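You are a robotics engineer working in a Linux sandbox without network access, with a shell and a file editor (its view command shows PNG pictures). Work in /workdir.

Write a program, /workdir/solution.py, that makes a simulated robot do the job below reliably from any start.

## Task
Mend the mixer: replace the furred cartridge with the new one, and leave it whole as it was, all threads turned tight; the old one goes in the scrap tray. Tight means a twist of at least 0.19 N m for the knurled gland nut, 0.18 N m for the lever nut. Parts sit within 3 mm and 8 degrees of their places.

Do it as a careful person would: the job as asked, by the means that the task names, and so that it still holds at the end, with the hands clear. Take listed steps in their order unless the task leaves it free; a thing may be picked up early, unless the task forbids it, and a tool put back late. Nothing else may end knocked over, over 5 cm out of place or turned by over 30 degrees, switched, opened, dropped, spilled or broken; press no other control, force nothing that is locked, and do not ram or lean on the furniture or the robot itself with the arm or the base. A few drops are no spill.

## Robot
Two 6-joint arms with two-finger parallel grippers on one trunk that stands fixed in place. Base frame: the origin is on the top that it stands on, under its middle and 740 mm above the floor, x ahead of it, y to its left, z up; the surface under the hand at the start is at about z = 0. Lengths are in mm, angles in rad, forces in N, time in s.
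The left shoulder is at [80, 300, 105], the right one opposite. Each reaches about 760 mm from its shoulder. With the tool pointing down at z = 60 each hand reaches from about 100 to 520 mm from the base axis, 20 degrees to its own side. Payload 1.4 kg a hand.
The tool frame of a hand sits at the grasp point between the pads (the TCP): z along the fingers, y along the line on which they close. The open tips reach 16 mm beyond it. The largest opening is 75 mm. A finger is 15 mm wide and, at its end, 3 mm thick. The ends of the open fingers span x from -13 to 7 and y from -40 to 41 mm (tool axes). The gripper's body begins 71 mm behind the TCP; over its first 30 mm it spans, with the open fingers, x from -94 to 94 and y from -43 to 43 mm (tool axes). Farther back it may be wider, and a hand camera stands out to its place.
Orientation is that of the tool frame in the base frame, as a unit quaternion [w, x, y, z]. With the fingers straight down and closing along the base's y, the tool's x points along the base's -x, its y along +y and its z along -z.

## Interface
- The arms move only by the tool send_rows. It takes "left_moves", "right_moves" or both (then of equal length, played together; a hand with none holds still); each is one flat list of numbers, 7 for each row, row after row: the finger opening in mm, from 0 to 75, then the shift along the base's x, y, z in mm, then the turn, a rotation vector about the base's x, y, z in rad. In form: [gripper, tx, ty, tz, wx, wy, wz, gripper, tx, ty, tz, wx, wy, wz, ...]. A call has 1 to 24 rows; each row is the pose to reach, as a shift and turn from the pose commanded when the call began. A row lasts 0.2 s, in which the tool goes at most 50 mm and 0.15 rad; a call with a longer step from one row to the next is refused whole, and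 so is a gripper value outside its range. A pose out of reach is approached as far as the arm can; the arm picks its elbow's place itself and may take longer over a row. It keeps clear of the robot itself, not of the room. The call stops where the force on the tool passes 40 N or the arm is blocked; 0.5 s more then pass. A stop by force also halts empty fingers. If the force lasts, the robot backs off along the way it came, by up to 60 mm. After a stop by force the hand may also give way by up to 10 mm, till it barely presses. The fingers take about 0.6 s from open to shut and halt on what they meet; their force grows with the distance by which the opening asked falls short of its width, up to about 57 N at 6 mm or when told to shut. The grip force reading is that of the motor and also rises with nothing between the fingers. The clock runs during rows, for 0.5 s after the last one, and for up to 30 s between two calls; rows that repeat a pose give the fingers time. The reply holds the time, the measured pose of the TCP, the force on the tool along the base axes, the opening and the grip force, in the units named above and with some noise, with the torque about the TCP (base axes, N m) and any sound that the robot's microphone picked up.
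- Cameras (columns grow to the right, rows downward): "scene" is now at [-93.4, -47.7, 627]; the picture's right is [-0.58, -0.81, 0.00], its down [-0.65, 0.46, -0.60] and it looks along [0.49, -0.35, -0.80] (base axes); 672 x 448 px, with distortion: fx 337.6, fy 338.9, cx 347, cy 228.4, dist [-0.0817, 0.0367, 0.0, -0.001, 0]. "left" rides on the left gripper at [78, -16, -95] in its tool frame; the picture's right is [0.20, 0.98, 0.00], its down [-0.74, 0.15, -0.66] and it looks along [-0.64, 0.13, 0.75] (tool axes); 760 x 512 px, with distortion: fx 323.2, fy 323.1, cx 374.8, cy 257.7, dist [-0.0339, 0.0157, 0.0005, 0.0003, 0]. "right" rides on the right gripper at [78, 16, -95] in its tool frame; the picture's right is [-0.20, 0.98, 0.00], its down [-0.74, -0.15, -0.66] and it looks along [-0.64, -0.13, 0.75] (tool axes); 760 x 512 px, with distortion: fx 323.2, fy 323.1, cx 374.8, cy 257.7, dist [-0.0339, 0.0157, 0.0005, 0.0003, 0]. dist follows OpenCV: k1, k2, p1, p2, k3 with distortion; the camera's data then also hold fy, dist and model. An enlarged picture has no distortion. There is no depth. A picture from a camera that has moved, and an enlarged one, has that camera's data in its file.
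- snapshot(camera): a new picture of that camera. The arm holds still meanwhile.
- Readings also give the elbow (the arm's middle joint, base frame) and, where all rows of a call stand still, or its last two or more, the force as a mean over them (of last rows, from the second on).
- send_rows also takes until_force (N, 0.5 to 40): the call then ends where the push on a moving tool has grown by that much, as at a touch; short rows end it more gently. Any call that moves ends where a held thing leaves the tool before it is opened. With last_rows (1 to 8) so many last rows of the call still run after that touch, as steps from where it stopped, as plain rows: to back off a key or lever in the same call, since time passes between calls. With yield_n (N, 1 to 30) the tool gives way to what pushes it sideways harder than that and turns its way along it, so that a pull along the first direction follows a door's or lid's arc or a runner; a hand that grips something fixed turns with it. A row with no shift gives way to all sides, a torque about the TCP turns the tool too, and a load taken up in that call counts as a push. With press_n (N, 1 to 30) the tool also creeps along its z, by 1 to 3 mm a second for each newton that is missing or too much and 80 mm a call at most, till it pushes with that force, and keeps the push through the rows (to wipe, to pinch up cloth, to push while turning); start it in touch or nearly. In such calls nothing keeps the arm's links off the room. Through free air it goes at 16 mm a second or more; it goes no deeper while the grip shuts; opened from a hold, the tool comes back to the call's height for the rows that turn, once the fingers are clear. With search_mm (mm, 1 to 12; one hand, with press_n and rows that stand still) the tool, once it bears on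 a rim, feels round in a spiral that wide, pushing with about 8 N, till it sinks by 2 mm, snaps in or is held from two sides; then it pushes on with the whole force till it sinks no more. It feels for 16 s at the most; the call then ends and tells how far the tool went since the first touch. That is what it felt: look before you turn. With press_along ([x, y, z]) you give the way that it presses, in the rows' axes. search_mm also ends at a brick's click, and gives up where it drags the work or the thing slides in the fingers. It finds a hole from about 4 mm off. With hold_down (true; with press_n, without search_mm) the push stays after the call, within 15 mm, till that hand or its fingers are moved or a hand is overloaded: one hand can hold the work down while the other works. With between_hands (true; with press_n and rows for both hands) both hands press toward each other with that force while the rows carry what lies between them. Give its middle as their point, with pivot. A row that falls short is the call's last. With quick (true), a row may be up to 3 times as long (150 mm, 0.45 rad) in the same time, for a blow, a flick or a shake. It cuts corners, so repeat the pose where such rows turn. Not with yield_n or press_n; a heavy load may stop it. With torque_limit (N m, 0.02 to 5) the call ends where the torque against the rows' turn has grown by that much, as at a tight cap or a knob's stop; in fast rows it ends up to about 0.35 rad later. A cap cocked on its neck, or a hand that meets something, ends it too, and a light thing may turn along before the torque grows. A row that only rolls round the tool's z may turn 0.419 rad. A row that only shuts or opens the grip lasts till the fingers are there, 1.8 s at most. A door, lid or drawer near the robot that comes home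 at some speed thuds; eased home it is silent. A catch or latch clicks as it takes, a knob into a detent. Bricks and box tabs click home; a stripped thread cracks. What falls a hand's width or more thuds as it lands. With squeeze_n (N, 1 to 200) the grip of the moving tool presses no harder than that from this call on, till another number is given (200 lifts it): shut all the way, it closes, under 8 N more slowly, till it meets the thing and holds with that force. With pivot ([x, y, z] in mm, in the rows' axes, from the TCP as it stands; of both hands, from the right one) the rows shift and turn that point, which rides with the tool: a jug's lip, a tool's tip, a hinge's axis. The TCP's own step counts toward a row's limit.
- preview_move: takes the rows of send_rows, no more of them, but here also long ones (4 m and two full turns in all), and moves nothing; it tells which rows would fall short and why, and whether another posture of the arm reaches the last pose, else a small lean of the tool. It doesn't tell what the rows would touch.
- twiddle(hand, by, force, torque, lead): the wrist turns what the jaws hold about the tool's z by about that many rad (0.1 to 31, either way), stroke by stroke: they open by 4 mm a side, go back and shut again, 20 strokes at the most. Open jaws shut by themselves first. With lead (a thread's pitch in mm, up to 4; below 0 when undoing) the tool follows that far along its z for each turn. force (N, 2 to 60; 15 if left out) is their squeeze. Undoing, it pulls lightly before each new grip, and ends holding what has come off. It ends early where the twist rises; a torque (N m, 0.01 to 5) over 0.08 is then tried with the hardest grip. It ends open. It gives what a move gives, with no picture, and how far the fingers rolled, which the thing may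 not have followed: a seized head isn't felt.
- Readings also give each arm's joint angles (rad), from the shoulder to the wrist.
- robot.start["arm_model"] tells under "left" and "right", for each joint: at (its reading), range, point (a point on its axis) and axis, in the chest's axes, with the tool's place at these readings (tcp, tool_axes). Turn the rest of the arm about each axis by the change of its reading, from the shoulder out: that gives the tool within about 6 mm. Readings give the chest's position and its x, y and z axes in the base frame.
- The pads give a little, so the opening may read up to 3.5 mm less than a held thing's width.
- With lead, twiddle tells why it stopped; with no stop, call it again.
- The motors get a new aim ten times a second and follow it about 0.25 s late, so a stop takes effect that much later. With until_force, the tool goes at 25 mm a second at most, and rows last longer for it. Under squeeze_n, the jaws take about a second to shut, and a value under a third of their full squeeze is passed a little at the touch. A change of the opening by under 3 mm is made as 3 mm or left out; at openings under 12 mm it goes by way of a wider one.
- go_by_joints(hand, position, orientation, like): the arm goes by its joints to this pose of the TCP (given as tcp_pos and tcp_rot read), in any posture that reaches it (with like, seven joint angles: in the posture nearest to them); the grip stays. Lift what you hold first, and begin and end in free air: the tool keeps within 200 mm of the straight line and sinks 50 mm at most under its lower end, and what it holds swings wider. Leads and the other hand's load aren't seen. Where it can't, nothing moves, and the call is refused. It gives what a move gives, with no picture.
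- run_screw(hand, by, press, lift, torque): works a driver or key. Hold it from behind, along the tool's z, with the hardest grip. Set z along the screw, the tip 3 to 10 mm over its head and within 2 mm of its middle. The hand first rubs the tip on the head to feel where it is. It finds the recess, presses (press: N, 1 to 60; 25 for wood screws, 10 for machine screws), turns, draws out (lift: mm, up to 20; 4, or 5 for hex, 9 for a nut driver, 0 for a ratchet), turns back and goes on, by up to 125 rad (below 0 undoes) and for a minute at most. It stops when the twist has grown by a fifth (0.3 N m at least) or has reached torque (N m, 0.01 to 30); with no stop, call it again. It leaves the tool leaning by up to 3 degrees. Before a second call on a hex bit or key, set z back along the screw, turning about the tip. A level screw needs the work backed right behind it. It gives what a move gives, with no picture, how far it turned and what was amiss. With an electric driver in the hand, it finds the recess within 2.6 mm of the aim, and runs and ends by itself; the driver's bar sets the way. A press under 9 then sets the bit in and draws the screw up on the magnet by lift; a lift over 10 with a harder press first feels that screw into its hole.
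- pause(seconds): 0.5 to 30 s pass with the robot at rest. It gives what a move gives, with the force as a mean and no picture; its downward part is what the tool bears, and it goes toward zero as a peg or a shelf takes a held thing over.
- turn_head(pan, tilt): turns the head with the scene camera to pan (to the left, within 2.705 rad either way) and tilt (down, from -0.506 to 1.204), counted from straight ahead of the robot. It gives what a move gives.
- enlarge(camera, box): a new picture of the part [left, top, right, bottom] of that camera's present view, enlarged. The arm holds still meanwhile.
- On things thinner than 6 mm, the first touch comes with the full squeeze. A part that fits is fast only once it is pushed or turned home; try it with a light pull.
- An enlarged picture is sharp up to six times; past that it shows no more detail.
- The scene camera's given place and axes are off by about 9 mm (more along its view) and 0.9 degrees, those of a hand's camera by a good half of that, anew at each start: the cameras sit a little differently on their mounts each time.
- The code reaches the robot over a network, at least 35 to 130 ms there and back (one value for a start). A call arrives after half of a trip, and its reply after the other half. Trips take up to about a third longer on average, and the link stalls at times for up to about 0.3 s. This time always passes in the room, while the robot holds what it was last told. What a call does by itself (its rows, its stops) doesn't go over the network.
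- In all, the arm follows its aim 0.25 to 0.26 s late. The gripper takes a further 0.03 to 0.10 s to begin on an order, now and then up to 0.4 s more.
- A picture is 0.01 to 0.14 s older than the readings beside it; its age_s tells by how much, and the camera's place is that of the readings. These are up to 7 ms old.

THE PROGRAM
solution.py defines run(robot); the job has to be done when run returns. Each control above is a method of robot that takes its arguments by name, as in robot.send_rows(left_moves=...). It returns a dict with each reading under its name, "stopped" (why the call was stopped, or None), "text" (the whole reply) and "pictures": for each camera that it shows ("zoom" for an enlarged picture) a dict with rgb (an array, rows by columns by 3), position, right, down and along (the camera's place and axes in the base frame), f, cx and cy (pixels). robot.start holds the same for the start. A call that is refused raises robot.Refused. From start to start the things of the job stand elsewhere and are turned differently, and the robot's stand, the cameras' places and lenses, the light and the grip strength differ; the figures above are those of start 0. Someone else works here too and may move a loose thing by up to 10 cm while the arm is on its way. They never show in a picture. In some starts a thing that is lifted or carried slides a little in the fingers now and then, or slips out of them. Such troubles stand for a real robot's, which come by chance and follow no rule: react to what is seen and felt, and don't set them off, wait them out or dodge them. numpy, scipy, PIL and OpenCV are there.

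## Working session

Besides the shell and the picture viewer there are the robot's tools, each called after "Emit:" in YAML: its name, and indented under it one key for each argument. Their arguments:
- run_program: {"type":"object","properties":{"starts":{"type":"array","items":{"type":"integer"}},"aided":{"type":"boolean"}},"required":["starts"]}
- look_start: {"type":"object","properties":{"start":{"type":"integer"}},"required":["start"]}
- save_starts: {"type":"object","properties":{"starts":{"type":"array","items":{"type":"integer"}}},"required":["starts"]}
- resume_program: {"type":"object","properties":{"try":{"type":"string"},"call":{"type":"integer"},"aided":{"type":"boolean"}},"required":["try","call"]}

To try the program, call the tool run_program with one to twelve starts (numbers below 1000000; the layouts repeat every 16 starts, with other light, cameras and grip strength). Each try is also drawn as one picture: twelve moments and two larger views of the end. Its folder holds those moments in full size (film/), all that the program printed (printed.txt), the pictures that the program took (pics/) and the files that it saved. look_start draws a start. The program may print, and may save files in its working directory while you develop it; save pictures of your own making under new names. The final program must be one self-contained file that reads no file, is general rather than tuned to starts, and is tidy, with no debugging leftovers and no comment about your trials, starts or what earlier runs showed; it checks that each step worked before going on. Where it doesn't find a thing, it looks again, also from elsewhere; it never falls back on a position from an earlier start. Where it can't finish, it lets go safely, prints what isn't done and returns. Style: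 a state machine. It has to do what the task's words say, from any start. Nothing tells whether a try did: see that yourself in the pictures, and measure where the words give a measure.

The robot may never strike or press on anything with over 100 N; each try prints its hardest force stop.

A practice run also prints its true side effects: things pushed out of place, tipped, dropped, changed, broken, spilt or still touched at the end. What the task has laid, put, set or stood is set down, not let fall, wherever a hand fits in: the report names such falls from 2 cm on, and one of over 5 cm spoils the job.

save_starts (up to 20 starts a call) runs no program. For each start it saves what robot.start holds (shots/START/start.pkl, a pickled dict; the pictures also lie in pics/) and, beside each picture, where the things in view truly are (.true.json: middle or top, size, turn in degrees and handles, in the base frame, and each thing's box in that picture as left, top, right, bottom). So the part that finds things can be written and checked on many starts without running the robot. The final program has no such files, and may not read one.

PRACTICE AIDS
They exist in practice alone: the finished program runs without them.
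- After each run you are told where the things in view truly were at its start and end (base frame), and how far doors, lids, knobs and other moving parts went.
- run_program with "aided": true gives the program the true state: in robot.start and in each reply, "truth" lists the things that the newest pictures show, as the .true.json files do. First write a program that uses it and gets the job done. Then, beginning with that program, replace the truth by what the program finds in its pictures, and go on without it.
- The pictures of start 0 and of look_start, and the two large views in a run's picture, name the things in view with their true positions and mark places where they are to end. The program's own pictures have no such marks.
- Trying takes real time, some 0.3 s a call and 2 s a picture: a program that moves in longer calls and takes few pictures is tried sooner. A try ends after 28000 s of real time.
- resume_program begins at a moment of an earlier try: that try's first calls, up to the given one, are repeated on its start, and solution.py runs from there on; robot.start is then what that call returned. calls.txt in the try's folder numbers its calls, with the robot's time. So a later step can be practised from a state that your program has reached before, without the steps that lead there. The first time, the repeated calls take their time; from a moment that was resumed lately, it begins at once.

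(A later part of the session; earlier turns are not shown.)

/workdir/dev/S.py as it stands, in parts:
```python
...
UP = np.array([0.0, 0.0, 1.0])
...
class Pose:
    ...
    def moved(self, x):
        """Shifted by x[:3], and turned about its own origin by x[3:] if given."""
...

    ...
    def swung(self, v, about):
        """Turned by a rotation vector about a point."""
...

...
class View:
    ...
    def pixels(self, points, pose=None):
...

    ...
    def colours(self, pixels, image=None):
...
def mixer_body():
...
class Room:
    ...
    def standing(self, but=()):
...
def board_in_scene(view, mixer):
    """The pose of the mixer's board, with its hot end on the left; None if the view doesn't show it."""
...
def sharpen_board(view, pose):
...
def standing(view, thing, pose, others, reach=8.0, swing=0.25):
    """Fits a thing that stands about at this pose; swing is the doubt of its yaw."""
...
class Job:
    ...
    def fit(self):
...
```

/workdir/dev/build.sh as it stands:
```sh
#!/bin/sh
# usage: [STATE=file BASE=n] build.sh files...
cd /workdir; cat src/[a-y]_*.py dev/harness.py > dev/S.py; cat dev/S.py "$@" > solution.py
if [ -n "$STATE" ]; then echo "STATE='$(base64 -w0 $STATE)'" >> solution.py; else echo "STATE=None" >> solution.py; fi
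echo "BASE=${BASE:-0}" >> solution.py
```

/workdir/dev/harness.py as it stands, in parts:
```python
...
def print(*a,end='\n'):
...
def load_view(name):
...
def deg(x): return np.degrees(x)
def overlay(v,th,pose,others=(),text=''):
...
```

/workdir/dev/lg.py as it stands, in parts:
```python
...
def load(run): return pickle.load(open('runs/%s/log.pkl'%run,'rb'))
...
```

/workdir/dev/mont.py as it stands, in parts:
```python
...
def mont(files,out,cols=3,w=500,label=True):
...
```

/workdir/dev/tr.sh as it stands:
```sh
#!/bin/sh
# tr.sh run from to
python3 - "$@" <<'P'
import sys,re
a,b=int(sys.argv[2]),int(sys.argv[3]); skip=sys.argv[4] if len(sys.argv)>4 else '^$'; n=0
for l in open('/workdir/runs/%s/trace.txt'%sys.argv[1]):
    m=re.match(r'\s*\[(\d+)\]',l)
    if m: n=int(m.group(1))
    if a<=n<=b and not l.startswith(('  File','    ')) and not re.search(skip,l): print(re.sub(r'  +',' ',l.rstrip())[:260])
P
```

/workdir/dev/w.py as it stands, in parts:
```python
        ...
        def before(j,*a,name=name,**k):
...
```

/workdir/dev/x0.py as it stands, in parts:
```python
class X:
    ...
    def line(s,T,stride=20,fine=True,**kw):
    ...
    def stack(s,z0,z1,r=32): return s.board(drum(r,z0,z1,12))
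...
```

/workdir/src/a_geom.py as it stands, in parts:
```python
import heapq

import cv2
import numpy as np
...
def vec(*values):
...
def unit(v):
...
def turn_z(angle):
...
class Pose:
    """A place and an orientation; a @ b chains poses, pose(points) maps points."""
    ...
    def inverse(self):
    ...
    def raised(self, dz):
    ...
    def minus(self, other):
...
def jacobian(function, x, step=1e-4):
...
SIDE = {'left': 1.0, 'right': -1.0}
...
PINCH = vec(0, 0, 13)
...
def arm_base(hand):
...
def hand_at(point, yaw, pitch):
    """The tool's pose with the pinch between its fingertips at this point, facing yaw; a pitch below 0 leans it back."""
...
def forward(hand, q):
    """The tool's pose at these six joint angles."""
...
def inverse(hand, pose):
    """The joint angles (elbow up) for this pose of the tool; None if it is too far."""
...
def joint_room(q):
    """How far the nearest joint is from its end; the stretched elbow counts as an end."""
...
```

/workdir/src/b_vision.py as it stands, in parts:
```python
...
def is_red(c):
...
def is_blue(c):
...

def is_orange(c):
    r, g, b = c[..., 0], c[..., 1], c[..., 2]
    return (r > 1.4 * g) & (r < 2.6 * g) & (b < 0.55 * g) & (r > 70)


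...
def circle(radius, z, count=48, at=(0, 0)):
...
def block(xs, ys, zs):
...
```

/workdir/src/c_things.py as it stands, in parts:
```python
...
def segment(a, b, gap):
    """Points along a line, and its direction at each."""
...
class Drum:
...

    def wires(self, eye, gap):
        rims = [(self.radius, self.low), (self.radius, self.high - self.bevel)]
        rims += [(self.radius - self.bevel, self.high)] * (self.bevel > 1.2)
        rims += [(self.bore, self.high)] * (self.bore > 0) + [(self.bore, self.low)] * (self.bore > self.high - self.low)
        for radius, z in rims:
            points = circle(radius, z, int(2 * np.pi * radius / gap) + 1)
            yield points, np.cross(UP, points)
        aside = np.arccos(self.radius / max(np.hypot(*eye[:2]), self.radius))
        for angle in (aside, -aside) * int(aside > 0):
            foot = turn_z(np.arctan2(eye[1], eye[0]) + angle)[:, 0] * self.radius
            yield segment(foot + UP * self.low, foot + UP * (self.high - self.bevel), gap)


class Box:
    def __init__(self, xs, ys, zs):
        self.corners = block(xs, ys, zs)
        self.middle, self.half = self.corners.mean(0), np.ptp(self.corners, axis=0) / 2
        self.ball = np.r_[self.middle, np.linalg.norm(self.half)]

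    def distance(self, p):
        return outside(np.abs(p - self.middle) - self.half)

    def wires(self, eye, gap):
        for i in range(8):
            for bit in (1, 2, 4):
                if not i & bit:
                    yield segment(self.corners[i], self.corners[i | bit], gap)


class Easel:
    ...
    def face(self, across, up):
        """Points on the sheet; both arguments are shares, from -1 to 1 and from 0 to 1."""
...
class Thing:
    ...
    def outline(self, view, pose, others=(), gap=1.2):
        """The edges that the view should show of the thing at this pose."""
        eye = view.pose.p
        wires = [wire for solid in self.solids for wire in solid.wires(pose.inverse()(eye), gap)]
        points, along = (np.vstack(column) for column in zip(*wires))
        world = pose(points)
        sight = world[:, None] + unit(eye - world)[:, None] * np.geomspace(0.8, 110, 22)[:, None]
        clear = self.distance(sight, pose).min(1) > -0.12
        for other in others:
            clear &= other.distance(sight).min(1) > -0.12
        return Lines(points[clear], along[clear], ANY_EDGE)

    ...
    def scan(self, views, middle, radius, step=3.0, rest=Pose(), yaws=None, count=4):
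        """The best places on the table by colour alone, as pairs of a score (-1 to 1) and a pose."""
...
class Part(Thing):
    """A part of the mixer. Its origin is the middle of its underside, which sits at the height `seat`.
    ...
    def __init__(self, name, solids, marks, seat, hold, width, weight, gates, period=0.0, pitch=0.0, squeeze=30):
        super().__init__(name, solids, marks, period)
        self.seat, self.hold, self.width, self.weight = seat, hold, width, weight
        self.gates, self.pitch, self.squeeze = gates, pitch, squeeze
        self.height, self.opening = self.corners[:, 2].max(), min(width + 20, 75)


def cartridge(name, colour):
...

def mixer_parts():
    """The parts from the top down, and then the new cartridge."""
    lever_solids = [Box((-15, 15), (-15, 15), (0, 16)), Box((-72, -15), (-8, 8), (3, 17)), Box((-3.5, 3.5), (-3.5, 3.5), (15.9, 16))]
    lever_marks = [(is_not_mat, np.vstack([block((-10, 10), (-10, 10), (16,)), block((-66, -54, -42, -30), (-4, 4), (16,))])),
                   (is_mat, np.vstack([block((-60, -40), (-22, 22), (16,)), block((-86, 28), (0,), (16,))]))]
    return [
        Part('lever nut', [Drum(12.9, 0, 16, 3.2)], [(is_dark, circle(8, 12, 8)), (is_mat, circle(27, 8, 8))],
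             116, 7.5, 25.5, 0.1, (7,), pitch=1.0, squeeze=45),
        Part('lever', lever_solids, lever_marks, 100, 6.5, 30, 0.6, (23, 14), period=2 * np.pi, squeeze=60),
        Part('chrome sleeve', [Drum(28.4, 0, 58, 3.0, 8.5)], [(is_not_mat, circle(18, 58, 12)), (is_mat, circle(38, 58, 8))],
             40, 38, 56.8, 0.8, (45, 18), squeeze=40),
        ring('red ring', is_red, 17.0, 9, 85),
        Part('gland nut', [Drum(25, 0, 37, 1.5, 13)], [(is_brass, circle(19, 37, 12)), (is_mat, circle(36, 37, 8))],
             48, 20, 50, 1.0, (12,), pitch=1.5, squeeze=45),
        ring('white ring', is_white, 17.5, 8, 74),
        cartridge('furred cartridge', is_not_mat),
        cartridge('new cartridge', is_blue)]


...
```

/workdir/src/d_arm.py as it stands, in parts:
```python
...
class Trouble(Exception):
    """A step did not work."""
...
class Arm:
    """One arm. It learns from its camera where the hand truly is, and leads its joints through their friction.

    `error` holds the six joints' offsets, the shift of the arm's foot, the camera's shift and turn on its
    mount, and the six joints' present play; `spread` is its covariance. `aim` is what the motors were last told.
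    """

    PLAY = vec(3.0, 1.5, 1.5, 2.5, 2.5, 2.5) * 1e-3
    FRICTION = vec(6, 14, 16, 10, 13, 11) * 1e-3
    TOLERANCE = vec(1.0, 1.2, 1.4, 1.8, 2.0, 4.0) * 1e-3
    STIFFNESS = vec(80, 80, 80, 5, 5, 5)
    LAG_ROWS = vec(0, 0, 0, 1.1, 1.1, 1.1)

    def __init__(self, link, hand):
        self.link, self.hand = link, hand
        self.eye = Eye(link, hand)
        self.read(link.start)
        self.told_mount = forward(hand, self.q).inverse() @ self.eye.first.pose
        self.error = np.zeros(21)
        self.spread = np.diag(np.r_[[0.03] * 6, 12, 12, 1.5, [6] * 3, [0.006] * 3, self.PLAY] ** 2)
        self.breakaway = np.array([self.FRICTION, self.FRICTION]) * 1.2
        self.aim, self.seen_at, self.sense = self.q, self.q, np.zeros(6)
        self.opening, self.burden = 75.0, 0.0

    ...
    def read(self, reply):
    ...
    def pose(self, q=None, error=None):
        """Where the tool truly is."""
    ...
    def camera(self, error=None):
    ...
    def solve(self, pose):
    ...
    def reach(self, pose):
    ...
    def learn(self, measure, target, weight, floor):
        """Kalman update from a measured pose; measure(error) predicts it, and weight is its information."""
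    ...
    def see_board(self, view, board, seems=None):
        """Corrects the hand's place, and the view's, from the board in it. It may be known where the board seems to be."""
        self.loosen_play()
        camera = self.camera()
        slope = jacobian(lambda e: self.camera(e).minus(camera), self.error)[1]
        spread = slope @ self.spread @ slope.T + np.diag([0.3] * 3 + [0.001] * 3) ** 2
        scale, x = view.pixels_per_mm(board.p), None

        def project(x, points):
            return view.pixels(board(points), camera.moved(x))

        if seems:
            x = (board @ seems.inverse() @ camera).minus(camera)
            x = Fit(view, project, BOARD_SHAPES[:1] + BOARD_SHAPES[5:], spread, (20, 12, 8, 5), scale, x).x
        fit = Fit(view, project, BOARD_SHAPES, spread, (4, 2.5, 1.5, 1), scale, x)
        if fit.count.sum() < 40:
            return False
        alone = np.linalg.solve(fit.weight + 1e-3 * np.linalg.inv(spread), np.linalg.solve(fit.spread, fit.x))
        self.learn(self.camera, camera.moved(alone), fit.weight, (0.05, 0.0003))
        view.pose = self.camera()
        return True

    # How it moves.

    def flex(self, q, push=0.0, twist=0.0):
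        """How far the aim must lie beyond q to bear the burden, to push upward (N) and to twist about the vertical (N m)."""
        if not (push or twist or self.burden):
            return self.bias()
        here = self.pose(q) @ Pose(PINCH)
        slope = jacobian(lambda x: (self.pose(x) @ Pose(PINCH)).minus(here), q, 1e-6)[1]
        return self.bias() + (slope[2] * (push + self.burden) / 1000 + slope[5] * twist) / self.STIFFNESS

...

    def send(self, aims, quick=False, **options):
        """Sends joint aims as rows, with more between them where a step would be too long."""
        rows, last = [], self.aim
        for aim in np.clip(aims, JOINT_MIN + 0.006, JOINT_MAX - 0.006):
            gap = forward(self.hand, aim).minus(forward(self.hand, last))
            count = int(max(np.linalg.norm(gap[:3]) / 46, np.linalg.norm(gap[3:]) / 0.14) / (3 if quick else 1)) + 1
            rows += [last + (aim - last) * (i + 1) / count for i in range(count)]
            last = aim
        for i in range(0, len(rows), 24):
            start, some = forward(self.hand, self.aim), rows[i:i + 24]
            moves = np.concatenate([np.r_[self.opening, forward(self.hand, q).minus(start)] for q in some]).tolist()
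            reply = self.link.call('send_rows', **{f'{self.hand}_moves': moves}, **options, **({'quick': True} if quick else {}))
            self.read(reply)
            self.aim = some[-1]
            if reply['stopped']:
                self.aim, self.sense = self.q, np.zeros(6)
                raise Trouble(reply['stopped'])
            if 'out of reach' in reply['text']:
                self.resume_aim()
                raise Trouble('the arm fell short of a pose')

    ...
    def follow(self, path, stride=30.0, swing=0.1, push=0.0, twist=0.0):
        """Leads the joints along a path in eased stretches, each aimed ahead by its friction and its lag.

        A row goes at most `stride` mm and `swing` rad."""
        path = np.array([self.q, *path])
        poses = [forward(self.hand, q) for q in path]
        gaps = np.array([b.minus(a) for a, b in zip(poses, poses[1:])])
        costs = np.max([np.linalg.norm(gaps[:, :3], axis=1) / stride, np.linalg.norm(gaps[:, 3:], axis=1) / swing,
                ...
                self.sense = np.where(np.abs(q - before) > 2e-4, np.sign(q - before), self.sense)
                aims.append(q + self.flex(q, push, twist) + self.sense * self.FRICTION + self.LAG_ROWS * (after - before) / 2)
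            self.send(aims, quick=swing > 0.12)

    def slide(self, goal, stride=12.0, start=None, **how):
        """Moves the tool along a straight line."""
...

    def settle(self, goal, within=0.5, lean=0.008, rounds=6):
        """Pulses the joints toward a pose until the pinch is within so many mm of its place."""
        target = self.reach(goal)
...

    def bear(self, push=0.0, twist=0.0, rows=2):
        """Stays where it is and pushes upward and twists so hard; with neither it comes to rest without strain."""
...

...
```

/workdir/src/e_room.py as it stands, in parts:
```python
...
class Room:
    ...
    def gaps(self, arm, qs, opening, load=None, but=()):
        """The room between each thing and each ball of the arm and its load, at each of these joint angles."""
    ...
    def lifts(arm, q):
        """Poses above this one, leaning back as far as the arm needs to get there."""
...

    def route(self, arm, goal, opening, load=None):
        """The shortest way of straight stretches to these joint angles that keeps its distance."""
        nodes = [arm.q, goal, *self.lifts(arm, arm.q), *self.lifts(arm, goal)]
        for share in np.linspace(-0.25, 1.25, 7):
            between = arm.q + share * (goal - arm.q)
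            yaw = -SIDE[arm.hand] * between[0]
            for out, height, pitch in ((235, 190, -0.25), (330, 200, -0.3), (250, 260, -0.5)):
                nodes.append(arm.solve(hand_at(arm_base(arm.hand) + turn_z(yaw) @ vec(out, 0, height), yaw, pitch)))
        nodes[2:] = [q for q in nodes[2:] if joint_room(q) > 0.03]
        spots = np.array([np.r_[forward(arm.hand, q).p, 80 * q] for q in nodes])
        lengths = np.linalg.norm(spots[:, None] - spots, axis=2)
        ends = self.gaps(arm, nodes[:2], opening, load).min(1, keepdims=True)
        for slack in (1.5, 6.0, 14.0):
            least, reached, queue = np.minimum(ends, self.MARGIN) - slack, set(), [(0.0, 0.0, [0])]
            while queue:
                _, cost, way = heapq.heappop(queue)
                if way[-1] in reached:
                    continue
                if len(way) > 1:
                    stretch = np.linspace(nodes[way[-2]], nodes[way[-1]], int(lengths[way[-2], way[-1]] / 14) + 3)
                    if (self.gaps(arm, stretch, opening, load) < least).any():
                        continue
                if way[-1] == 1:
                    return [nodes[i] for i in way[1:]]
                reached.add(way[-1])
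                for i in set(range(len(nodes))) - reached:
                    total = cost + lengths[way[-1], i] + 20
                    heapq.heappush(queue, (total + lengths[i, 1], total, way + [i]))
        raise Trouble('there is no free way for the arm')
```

View /tmp/m.png

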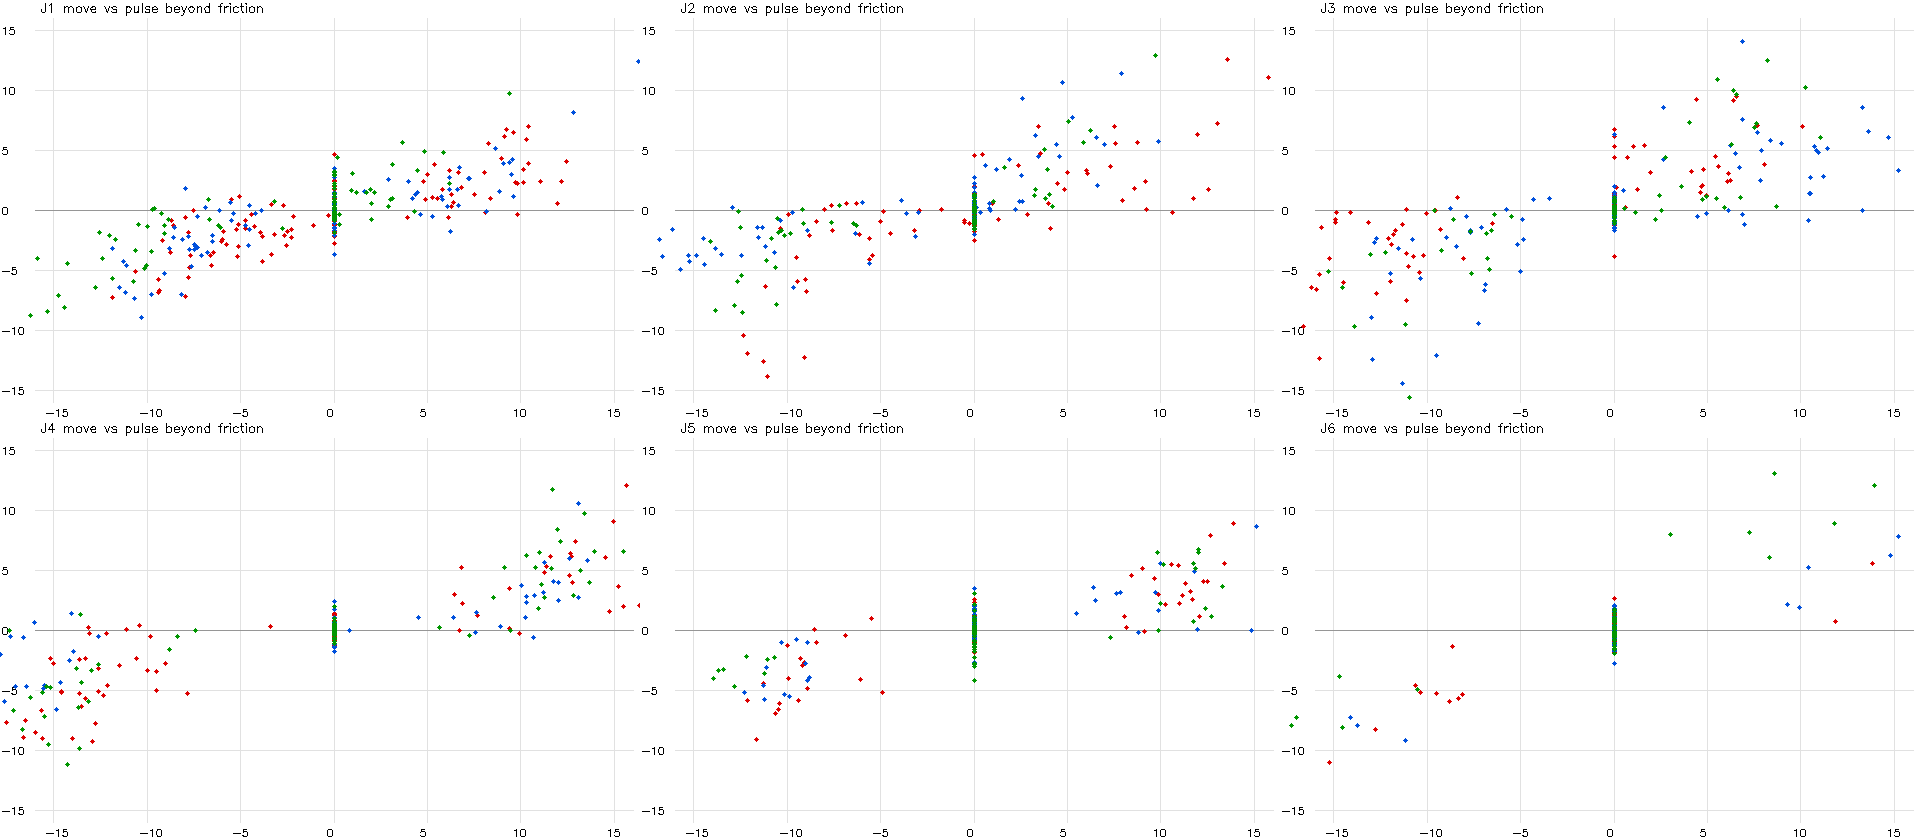

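```bash
cd /workdir && cp -r src dev/src_v1 && python3 - <<'E'
import re
s=open('src/d_arm.py').read()
s=s.replace('''    FRICTION = vec(6, 14, 16, 10, 13, 11) * 1e-3
    TOLERANCE = vec(1.0, 1.2, 1.4, 1.8, 2.0, 4.0) * 1e-3
''','''    FRICTION = vec(7, 6.7, 15.3, 6.5, 9.4, 8) * 1e-3
    PULSE_NOISE = vec(1.2, 1.8, 1.8, 1.2, 1.2, 2.0) * 1e-3
''')
s=s.replace("LAG_ROWS = vec(0, 0, 0, 1.1, 1.1, 1.1)","LAG_ROWS = vec(0, 0, 0, 1.1, 1.1, 1.0)")
s=s.replace("self.breakaway = np.array([self.FRICTION, self.FRICTION]) * 1.2","self.breakaway = np.array([vec(4, 5, 5, 8, 7, 4), vec(4, 3, 4, 8, 7, 4)]) * 1e-3")
s=s.replace('''        if fit.count.sum() < 40:
            return False
''','''        if fit.count.sum() < 40 or (seems and fit.share[0] < 0.55):
            return False
''')
s=s.replace('''    # How it moves.
''','''    def see_point(self, view, seems, point):
        """Corrects the hand's place, and the view's, from a known point that seems to lie elsewhere."""
        relative, ray = view.pose.inverse() @ Pose(seems), unit(seems - view.pose.p)
        weight = np.kron(np.diag([1, 0]), np.eye(3) - 0.97 * np.outer(ray, ray)) / 0.3 ** 2
        self.learn(lambda e: self.camera(e) @ relative, Pose(point), weight, (0.05, 0.0003))
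        view.pose = self.camera()

    # How it moves.
''')
a=s.index("    def flex("); b=s.index("    def send(")
s=s[:a]+'''    def slope(self, q):
        """How the pinch shifts and turns with each joint."""
        here = self.pose(q) @ Pose(PINCH)
        return jacobian(lambda x: (self.pose(x) @ Pose(PINCH)).minus(here), q, 1e-6)[1]

    def flex(self, q, push=0.0, twist=0.0):
        """How far the aim must lie beyond q to bear the burden, to push upward (N) and to twist about the vertical (N m)."""
        if not (push or twist or self.burden):
            return np.zeros(6)
        slope = self.slope(q)
        return (slope[2] * (push + self.burden) / 1000 + slope[5] * twist) / self.STIFFNESS

    def friction(self, q):
        """How far each joint trails its aim; the shoulder's friction grows with its load."""
        return self.FRICTION + vec(0, abs(0.0153 * np.sin(q[1]) + 0.0084), 0, 0, 0, 0)

'''+s[b:]
s=s.replace("self.sense * self.FRICTION + self.LAG_ROWS","self.sense * self.friction(q) + self.LAG_ROWS")
a=s.index("    def settle("); b=s.index("    def bear(")
s=s[:a]+'''    def rise(self, height, stride=12.0, **how):
        self.slide(self.pose().raised(height), stride, **how)

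    def settle(self, goal, within=0.5, rounds=6):
        """Nudges the tool to within so many mm of a pose. Each pulse is a little off, so few joints are pulsed."""
        slope, scale = self.slope(self.reach(goal)), vec(1, 1, 0.4, 40, 40, 25)
        slope, joints = slope * scale[:, None], np.arange(6)
        scatter = (np.linalg.norm(slope, axis=0) * self.PULSE_NOISE) ** 2
        for _ in range(rounds):
            miss = (goal @ Pose(PINCH)).minus(self.pose() @ Pose(PINCH)) * scale
            if np.linalg.norm(miss) < within:
                return
            tries = []
            for used in itertools.product((0, 1), repeat=6):
                step = np.linalg.pinv(slope * used) @ miss * used
                tries.append((np.sum((miss - slope @ step) ** 2) + scatter @ used, step))
            step = min(tries, key=lambda pair: pair[0])[1]
            if not step.any():
                return
            target, sense, side = self.q + step, np.sign(step), (step > 0).astype(int)
            rest = target + self.flex(target)
            self.send([rest + sense * (self.friction(target) + self.breakaway[side, joints])] * 2 + [rest])
            self.sense = np.zeros(6)
            self.breakaway[side, joints] += np.clip(0.4 * (target - self.q) * sense, -0.003, 0.003)
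            self.breakaway = np.clip(self.breakaway, -0.003, 0.016)

'''+s[b:]
open('src/d_arm.py','w').write(s)
s=open('src/a_geom.py').read()
s=s.replace("import heapq\n","import heapq\nimport itertools\n")
open('src/a_geom.py','w').write(s)

s=open('src/e_room.py').read()
a=s.index("    def route(")
s=s[:a]+'''    def route(self, arm, goal, opening, load=None):
        """Joint angles that lead to these in straight stretches and keep the arm's distance from things."""
        ends = self.gaps(arm, [arm.q, goal], opening, load).min(1, keepdims=True)
        nodes = [*self.lifts(arm, arm.q), *self.lifts(arm, goal)]
        for share in np.linspace(-0.25, 1.25, 7):
            yaw = -SIDE[arm.hand] * (arm.q + share * (goal - arm.q))[0]
            for out, height, pitch in ((235, 190, -0.25), (330, 200, -0.3), (250, 260, -0.5)):
                nodes.append(arm.solve(hand_at(arm_base(arm.hand) + turn_z(yaw) @ vec(out, 0, height), yaw, pitch)))
        nodes, chance = [q for q in nodes if joint_room(q) > 0.03], np.random.default_rng(0)
        for slack, more in (1.5, 0), (3.0, 60), (6.0, 60), (12.0, 60):
            least = np.minimum(ends, self.MARGIN) - slack
            nodes += [nodes[i] + chance.normal(0, (0.2, 0.12, 0.12, 0.12, 0.12, 0.4)) for i in chance.integers(len(nodes), size=more)]
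            free = [q for q in nodes if joint_room(q) > 0.03 and (self.gaps(arm, [q], opening, load) >= least).all()]
            way = shortest_way([arm.q, goal, *free], lambda q: np.r_[forward(arm.hand, q).p, 80 * q],
                               lambda qs: (self.gaps(arm, qs, opening, load) >= least).all())
            if way:
                return way
        raise Trouble('there is no free way for the arm')


def shortest_way(nodes, place, is_free):
    """The nodes after the first on the shortest free way to the second; None if there is no way."""
    places = np.array([place(node) for node in nodes])
    lengths = np.linalg.norm(places[:, None] - places, axis=2)
    reached, queue = set(), [(0.0, 0.0, [0])]
    while queue:
        _, cost, way = heapq.heappop(queue)
        *before, last = way
        if last in reached:
            continue
        if before and not is_free(np.linspace(nodes[before[-1]], nodes[last], int(lengths[before[-1], last] / 14) + 3)):
            continue
        if last == 1:
            return [nodes[i] for i in way[1:]]
        reached.add(last)
        for i in set(range(len(nodes))) - reached:
            total = cost + lengths[last, i] + 20
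            heapq.heappush(queue, (total + lengths[i, 1], total, way + [i]))
    return None
'''
open('src/e_room.py','w').write(s)
E
python3 - <<'E'
import sys; sys.path.insert(0,'/workdir/dev')
import os; os.chdir('/workdir')
from mont import mont
import cv2
mont(['runs/024_start3/v0548.jpg','runs/024_start3/v0555.jpg','runs/024_start3/v0557.jpg']+[__import__('glob').glob('runs/024_start4/o*hold.jpg') and sorted(__import__('glob').glob('runs/024_start4/o*hold.jpg'))[i].replace('/o','/v').replace('_hold','') for i in (0,2,3)],'/tmp/m.png',3,660)
E
```

```text
(no output)
```

View /tmp/m.png

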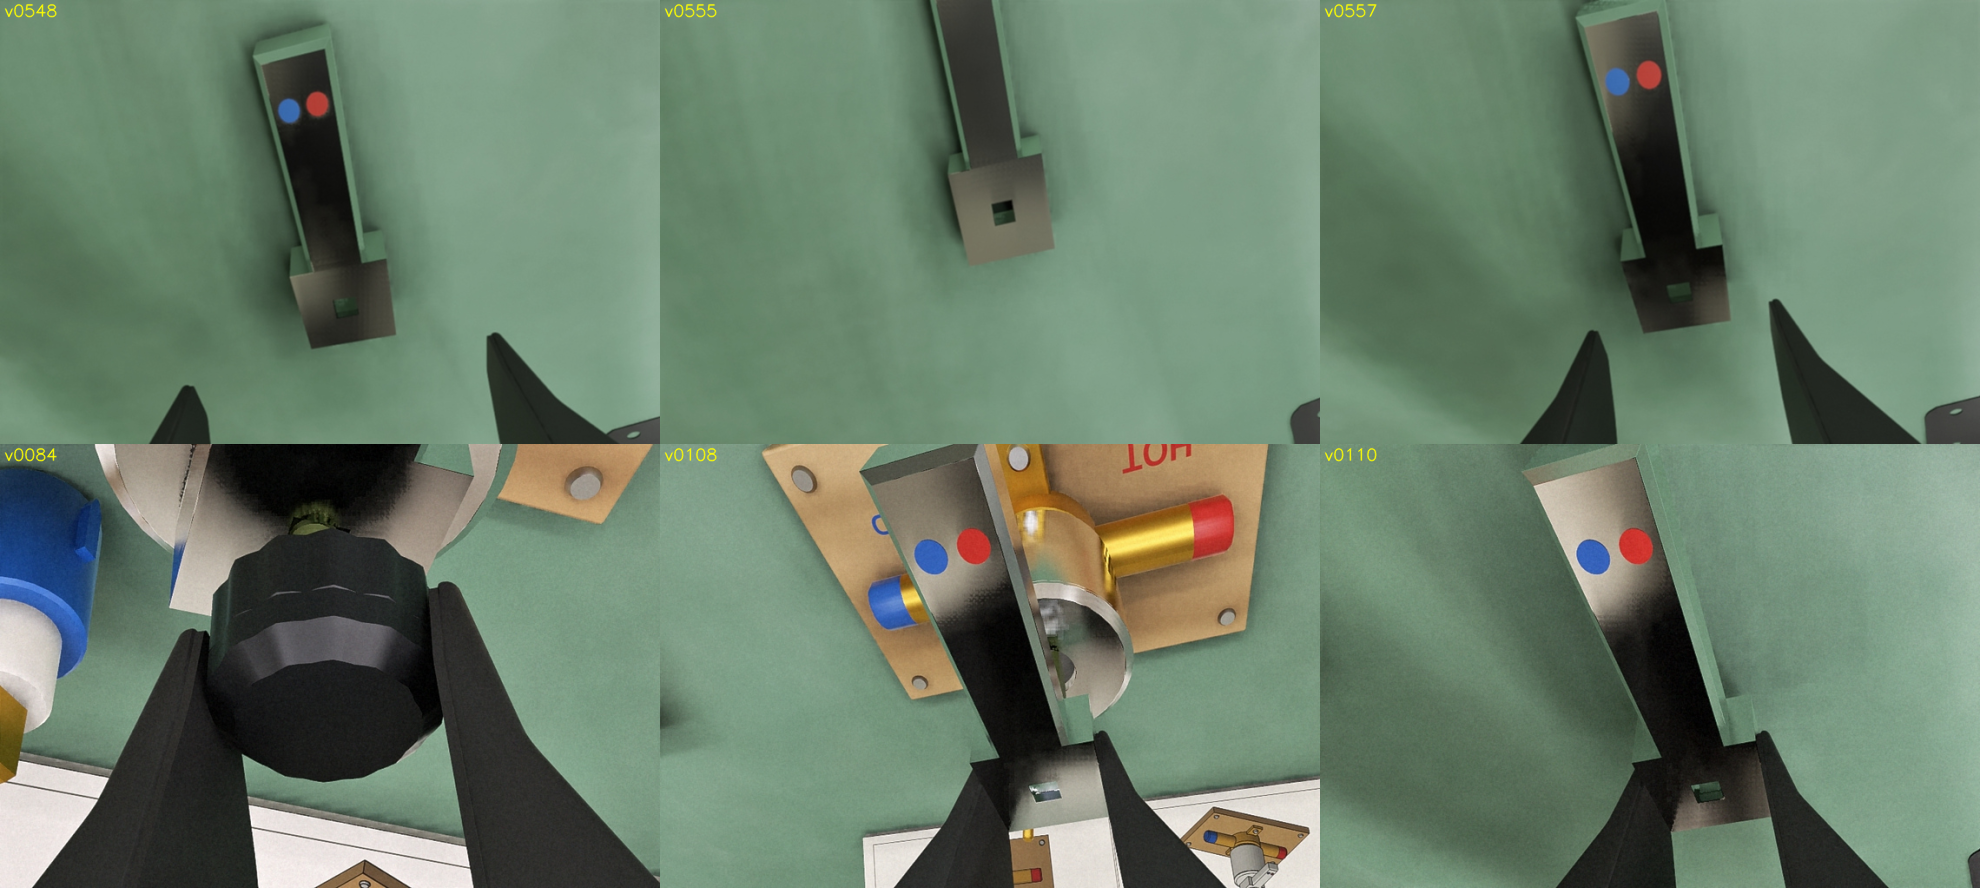

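```bash
cd /workdir && dev/tr.sh 024_start3 0 110 'settle|grip' && cat > dev/t6.py <<'E'
import sys; sys.path.insert(0,'dev')
from lg import *
import glob
def board_of(run):
    f=sorted(glob.glob('runs/%s/s0*.jpg'%run)); return sharpen_board(load_view(f[1]),board_in_scene(load_view(f[0]),mixer_body()))
if __name__=='__main__':
  run=sys.argv[1]; B=board_of(run); ims=[]
  for z in (115,116,117):
    row=[]
    for n in sys.argv[2:]:
        v=load_view('runs/%s/v%04d'%(run,int(n))); xs=np.arange(-80,20,.2); ys=np.arange(-20,20,.2)
        g=np.stack(np.meshgrid(xs,ys,float(z)),-1)[:,:,0]; im=np.clip(v.colours(v.pixels(B(g)))*1.3,0,255).astype(np.uint8)[...,::-1].copy()
        for x in range(-80,20,10): cv2.line(im,((x+80)*5,0),((x+80)*5,200),(0,255,255),1)
        for y in (-15,-7,0,7,15): cv2.line(im,(0,(y+20)*5),(500,(y+20)*5),(0,255,255),1)
        row.append(im)
    ims.append(np.hstack(row))
  cv2.imwrite('/tmp/m.png',np.vstack(ims))
E
python3 dev/t6.py 024_start3 8 10 $(grep -m2 -A3 'take_off' runs/024_start3/trace.txt | grep board | head -2 | sed 's/[^0-9]*\([0-9]*\).*/\1/')
```

```text
[2] 0s == make_way ['lev']
[3] 3s == calibrate ['lev']
 [6] board True [-7.5 -2.48 -1.18 -0.37 0.55 -0.57]
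 [8] board True [ 0.08 0.18 0.63 0.03 -0.08 -0.1 ]
 [10] board True [-0.51 0.6 -0.53 -0.15 -0.04 0.42]
 [12] board True [ 0.34 -0.41 0.08 0.02 -0.04 -0.12]
[12] 0s == survey ['lev']
[19] 0s == undo ['lev']
 [21] board True [ 0.53 -1.27 0.17 -0.05 0.04 -0.26]
 [23] board True [ 0.27 0.55 -0.35 0.11 0.05 0.02]
 [74] hold lever nut moved [ 0.47 0.16 0.05 0.01 -0.3 -0. ] e0.73 w24.7 TRUE d[-1.28 0.78 -0.21] yaw -0.0 tilt 1
[74] 0s == park lever nut ['lev']
 [76] hold lever nut moved [ 0.19 0.03 -0.14 0.01 -0.16 -0. ] e0.68 w24.7 TRUE d[-3.28 4.08 0.19] yaw -0.0 tilt 1
[81] 156s == take_off ['lev']
 [84] board True [-1.06 1.56 0.43 0.08 0.01 0.4 ]
 [86] board True [ 0.48 -0.68 0.07 -0.04 0.01 -0.02]
 [99] hold lever moved [-0.67 -0.4 0.31 0.21 -0.72 -0.02] e0.44 w29.6 TRUE d[-0.39 0.21 -0.63] yaw -0.1 tilt 1
[99] 0s == park lever ['chr']
 [101] hold lever moved [-0.05 -0.05 0.05 -0.13 -0.25 0.06] e0.50 w29.6 TRUE d[-3.56 6.16 2.46] yaw 0.8 tilt 0
[106] 191s == take_off ['chr']
 [108] board True [ 0.05 -0.24 -0.4 -0.12 -0.01 0.02]
 [110] board True [ 1.01 -0.11 0.1 0.06 -0.06 -0.04]
```

View /tmp/m.png

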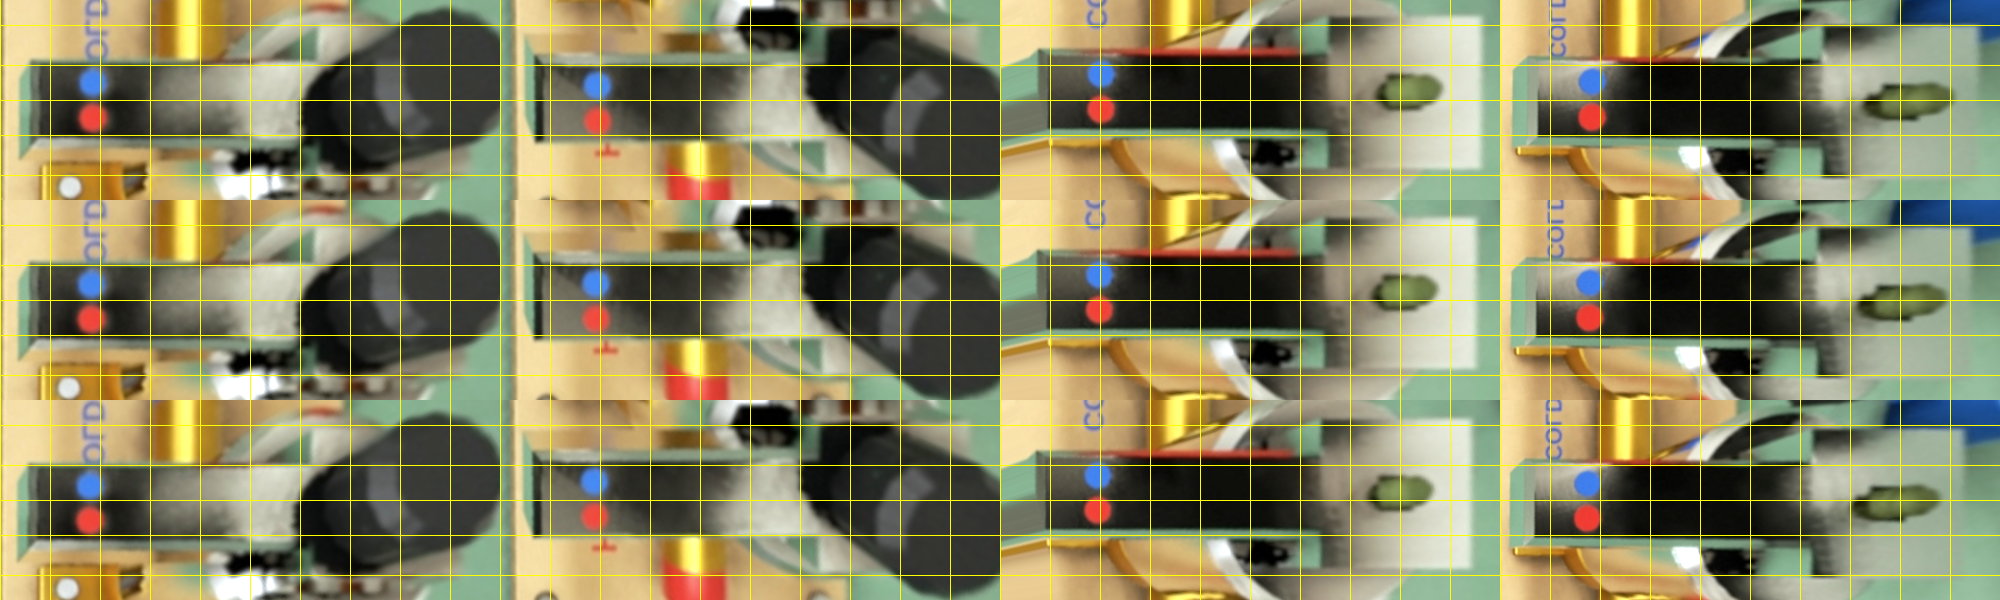

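```bash
cd /workdir && python3 - <<'E'
s=open('src/c_things.py').read()
s=s.replace('''class Box:
    def __init__(self, xs, ys, zs):
        self.corners = block(xs, ys, zs)
''','''class Box:
    """A box. One that mirrors its surroundings shows only the face that is up."""

    def __init__(self, xs, ys, zs, mirrors=False):
        self.corners, self.mirrors = block(xs, ys, zs), mirrors
''')
s=s.replace('''    def wires(self, eye, gap):
        for i in range(8):
            for bit in (1, 2, 4):
                if not i & bit:
                    yield segment(self.corners[i], self.corners[i | bit], gap)
''','''    def wires(self, eye, up, gap):
        axis = np.abs(up).argmax()
        shows = (self.corners - self.middle)[:, axis] * up[axis] * self.mirrors >= 0
        for i, bit in itertools.product(range(8), (1, 2, 4)):
            if not i & bit and shows[i] and shows[i | bit]:
                yield segment(self.corners[i], self.corners[i | bit], gap)


class Dot(Box):
    """A round patch on a level face."""

    def __init__(self, x, y, z, radius):
        super().__init__((x, x), (y, y), (z, z))
        self.radius = radius

    def wires(self, eye, up, gap):
        points = circle(self.radius, 0, int(2 * np.pi * self.radius / gap) + 1)
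        yield points + self.middle, np.cross(UP, points)
''')
s=s.replace("    def wires(self, eye, gap):\n        rims","    def wires(self, eye, up, gap):\n        rims")
s=s.replace("solid.wires(pose.inverse()(eye), gap)","solid.wires(pose.inverse()(eye), pose.R[2], gap)")
a=s.index("    lever_solids ="); b=s.index("    return [\n        Part('lever nut'")
s=s[:a]+s[b:]
s=s.replace('''        Part('lever', lever_solids, lever_marks, 100, 6.5, 30, 0.6, (23, 14), period=2 * np.pi, squeeze=60),
''','''        lever(),
''')
s=s.replace('''def mixer_parts():''','''def lever():
    solids = [Box((-15, 15), (-15, 15), (0, 16), True), Box((-71, -15), (-7.4, 7.4), (3, 16), True),
              Box((-3.3, 3.3), (-3.3, 3.3), (15, 16), True), Dot(-60.5, 3.5, 16, 2.9), Dot(-60.5, -3.5, 16, 2.9)]
    marks = [(is_dot, block((-60.5,), (-3.5, 3.5), (16,))),
             (is_not_mat, np.vstack([block((-10, 10), (-10, 10), (16,)), block((-66, -54, -42, -30), (-4, 4), (16,))])),
             (is_mat, np.vstack([block((-60, -40), (-22, 22), (16,)), block((-86, 28), (0,), (16,))]))]
    part = Part('lever', solids, marks, 100, 6.5, 30, 0.6, (23, 14), period=2 * np.pi, squeeze=60)
    part.rest = Pose().swung(vec(0, -0.052, 0), vec(-15, 0, 0))
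    return part


def mixer_parts():''')
s=s.replace("        self.height, self.opening = self.corners[:, 2].max(), min(width + 20, 75)\n","        self.height, self.opening = self.corners[:, 2].max(), min(width + 20, 75)\n        self.rest = Pose()\n")
s=s.replace("48, 20, 50, 1.0, (12,), pitch=1.5, squeeze=45)","48, 20, 50, 1.0, (34, 12), pitch=1.5, squeeze=60)")
open('src/c_things.py','w').write(s)
s=open('src/b_vision.py').read()
s=s.replace('''def is_orange(c):''','''def is_dot(c):
    return is_red(c) | is_blue(c)


def is_orange(c):''')
open('src/b_vision.py','w').write(s)
E
dev/build.sh dev/w.py; cat > dev/t7.py <<'E'
import sys; sys.path.insert(0,'dev')
from t6 import *
from mont import mont
import re
P={p.name:p for p in mixer_parts()}; L=P['lever']; ims=[]
for run,ns,p,y in (('024_start3',(548,555,557),(160.5,62.5,3),75.4),('024_start10',(582,589,596,584),(153,72,4.4),76.8)):
  for n in ns:
    v=load_view('runs/%s/v%04d'%(run,n)); P0=Pose(p,turn_z(np.radians(y)))@L.rest
    s=standing(v,L,P0.moved(vec(3,-4,0)),[],9,.2); sc=L.scan([v],P0.p,150,2.5,rest=L.rest,count=2)
    print(run,n,s.pose.p,deg(s.pose.yaw).round(1),deg(s.pose.R[2,:2]),'%.2f %.2f'%(s.edges,s.colours),[(round(float(a),2),b.p[:2],round(deg(b.yaw))) for a,b in sc]); ims.append(overlay(v,L,s.pose))
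mont(ims,'/tmp/m.png',4,480)
E
python3 dev/t7.py
```

```text
024_start3 548 [160.02  62.15   4.09] 74.5 [2.93 0.03] 0.65 1.00 [(0.82, array([162.99,  62.46]), 71), (0.39, array([143. , -57.5]), -91)]
024_start3 555 [160.36  62.24   4.71] 74.6 [3.12 0.03] 0.89 1.00 [(0.34, array([160.49,  64.96]), 71), (0.14, array([177.98, -47.5 ]), -57)]
024_start3 557 [159.96  62.24   3.98] 74.4 [2.95 0.08] 0.63 1.00 [(0.84, array([162.99,  62.46]), 71), (0.45, array([143. , -57.5]), -91)]
024_start10 582 [152.15  71.82   6.26] 76.5 [ 3.18 -0.13] 0.51 1.00 [(0.7, array([155.49,  71.96]), 71), (0.39, array([147.99, -48.  ]), -81)]
024_start10 589 [154.09  71.94   5.83] 76.2 [ 3.03 -0.1 ] 0.56 1.00 [(0.27, array([155.49,  89.46]), 81), (0.13, array([75.52, 31.98]), -179)]
024_start10 596 [154.76  70.72   5.79] 76.8 [3.02 0.2 ] 0.56 0.00 [(0.33, array([152.99,  69.46]), 79), (0.17, array([ 3.  , 76.96]), 114)]
024_start10 584 [151.97  71.66   6.35] 76.4 [ 3.05 -0.18] 0.54 1.00 [(0.7, array([155.49,  71.96]), 71), (0.42, array([150.49, -45.5 ]), -79)]
```

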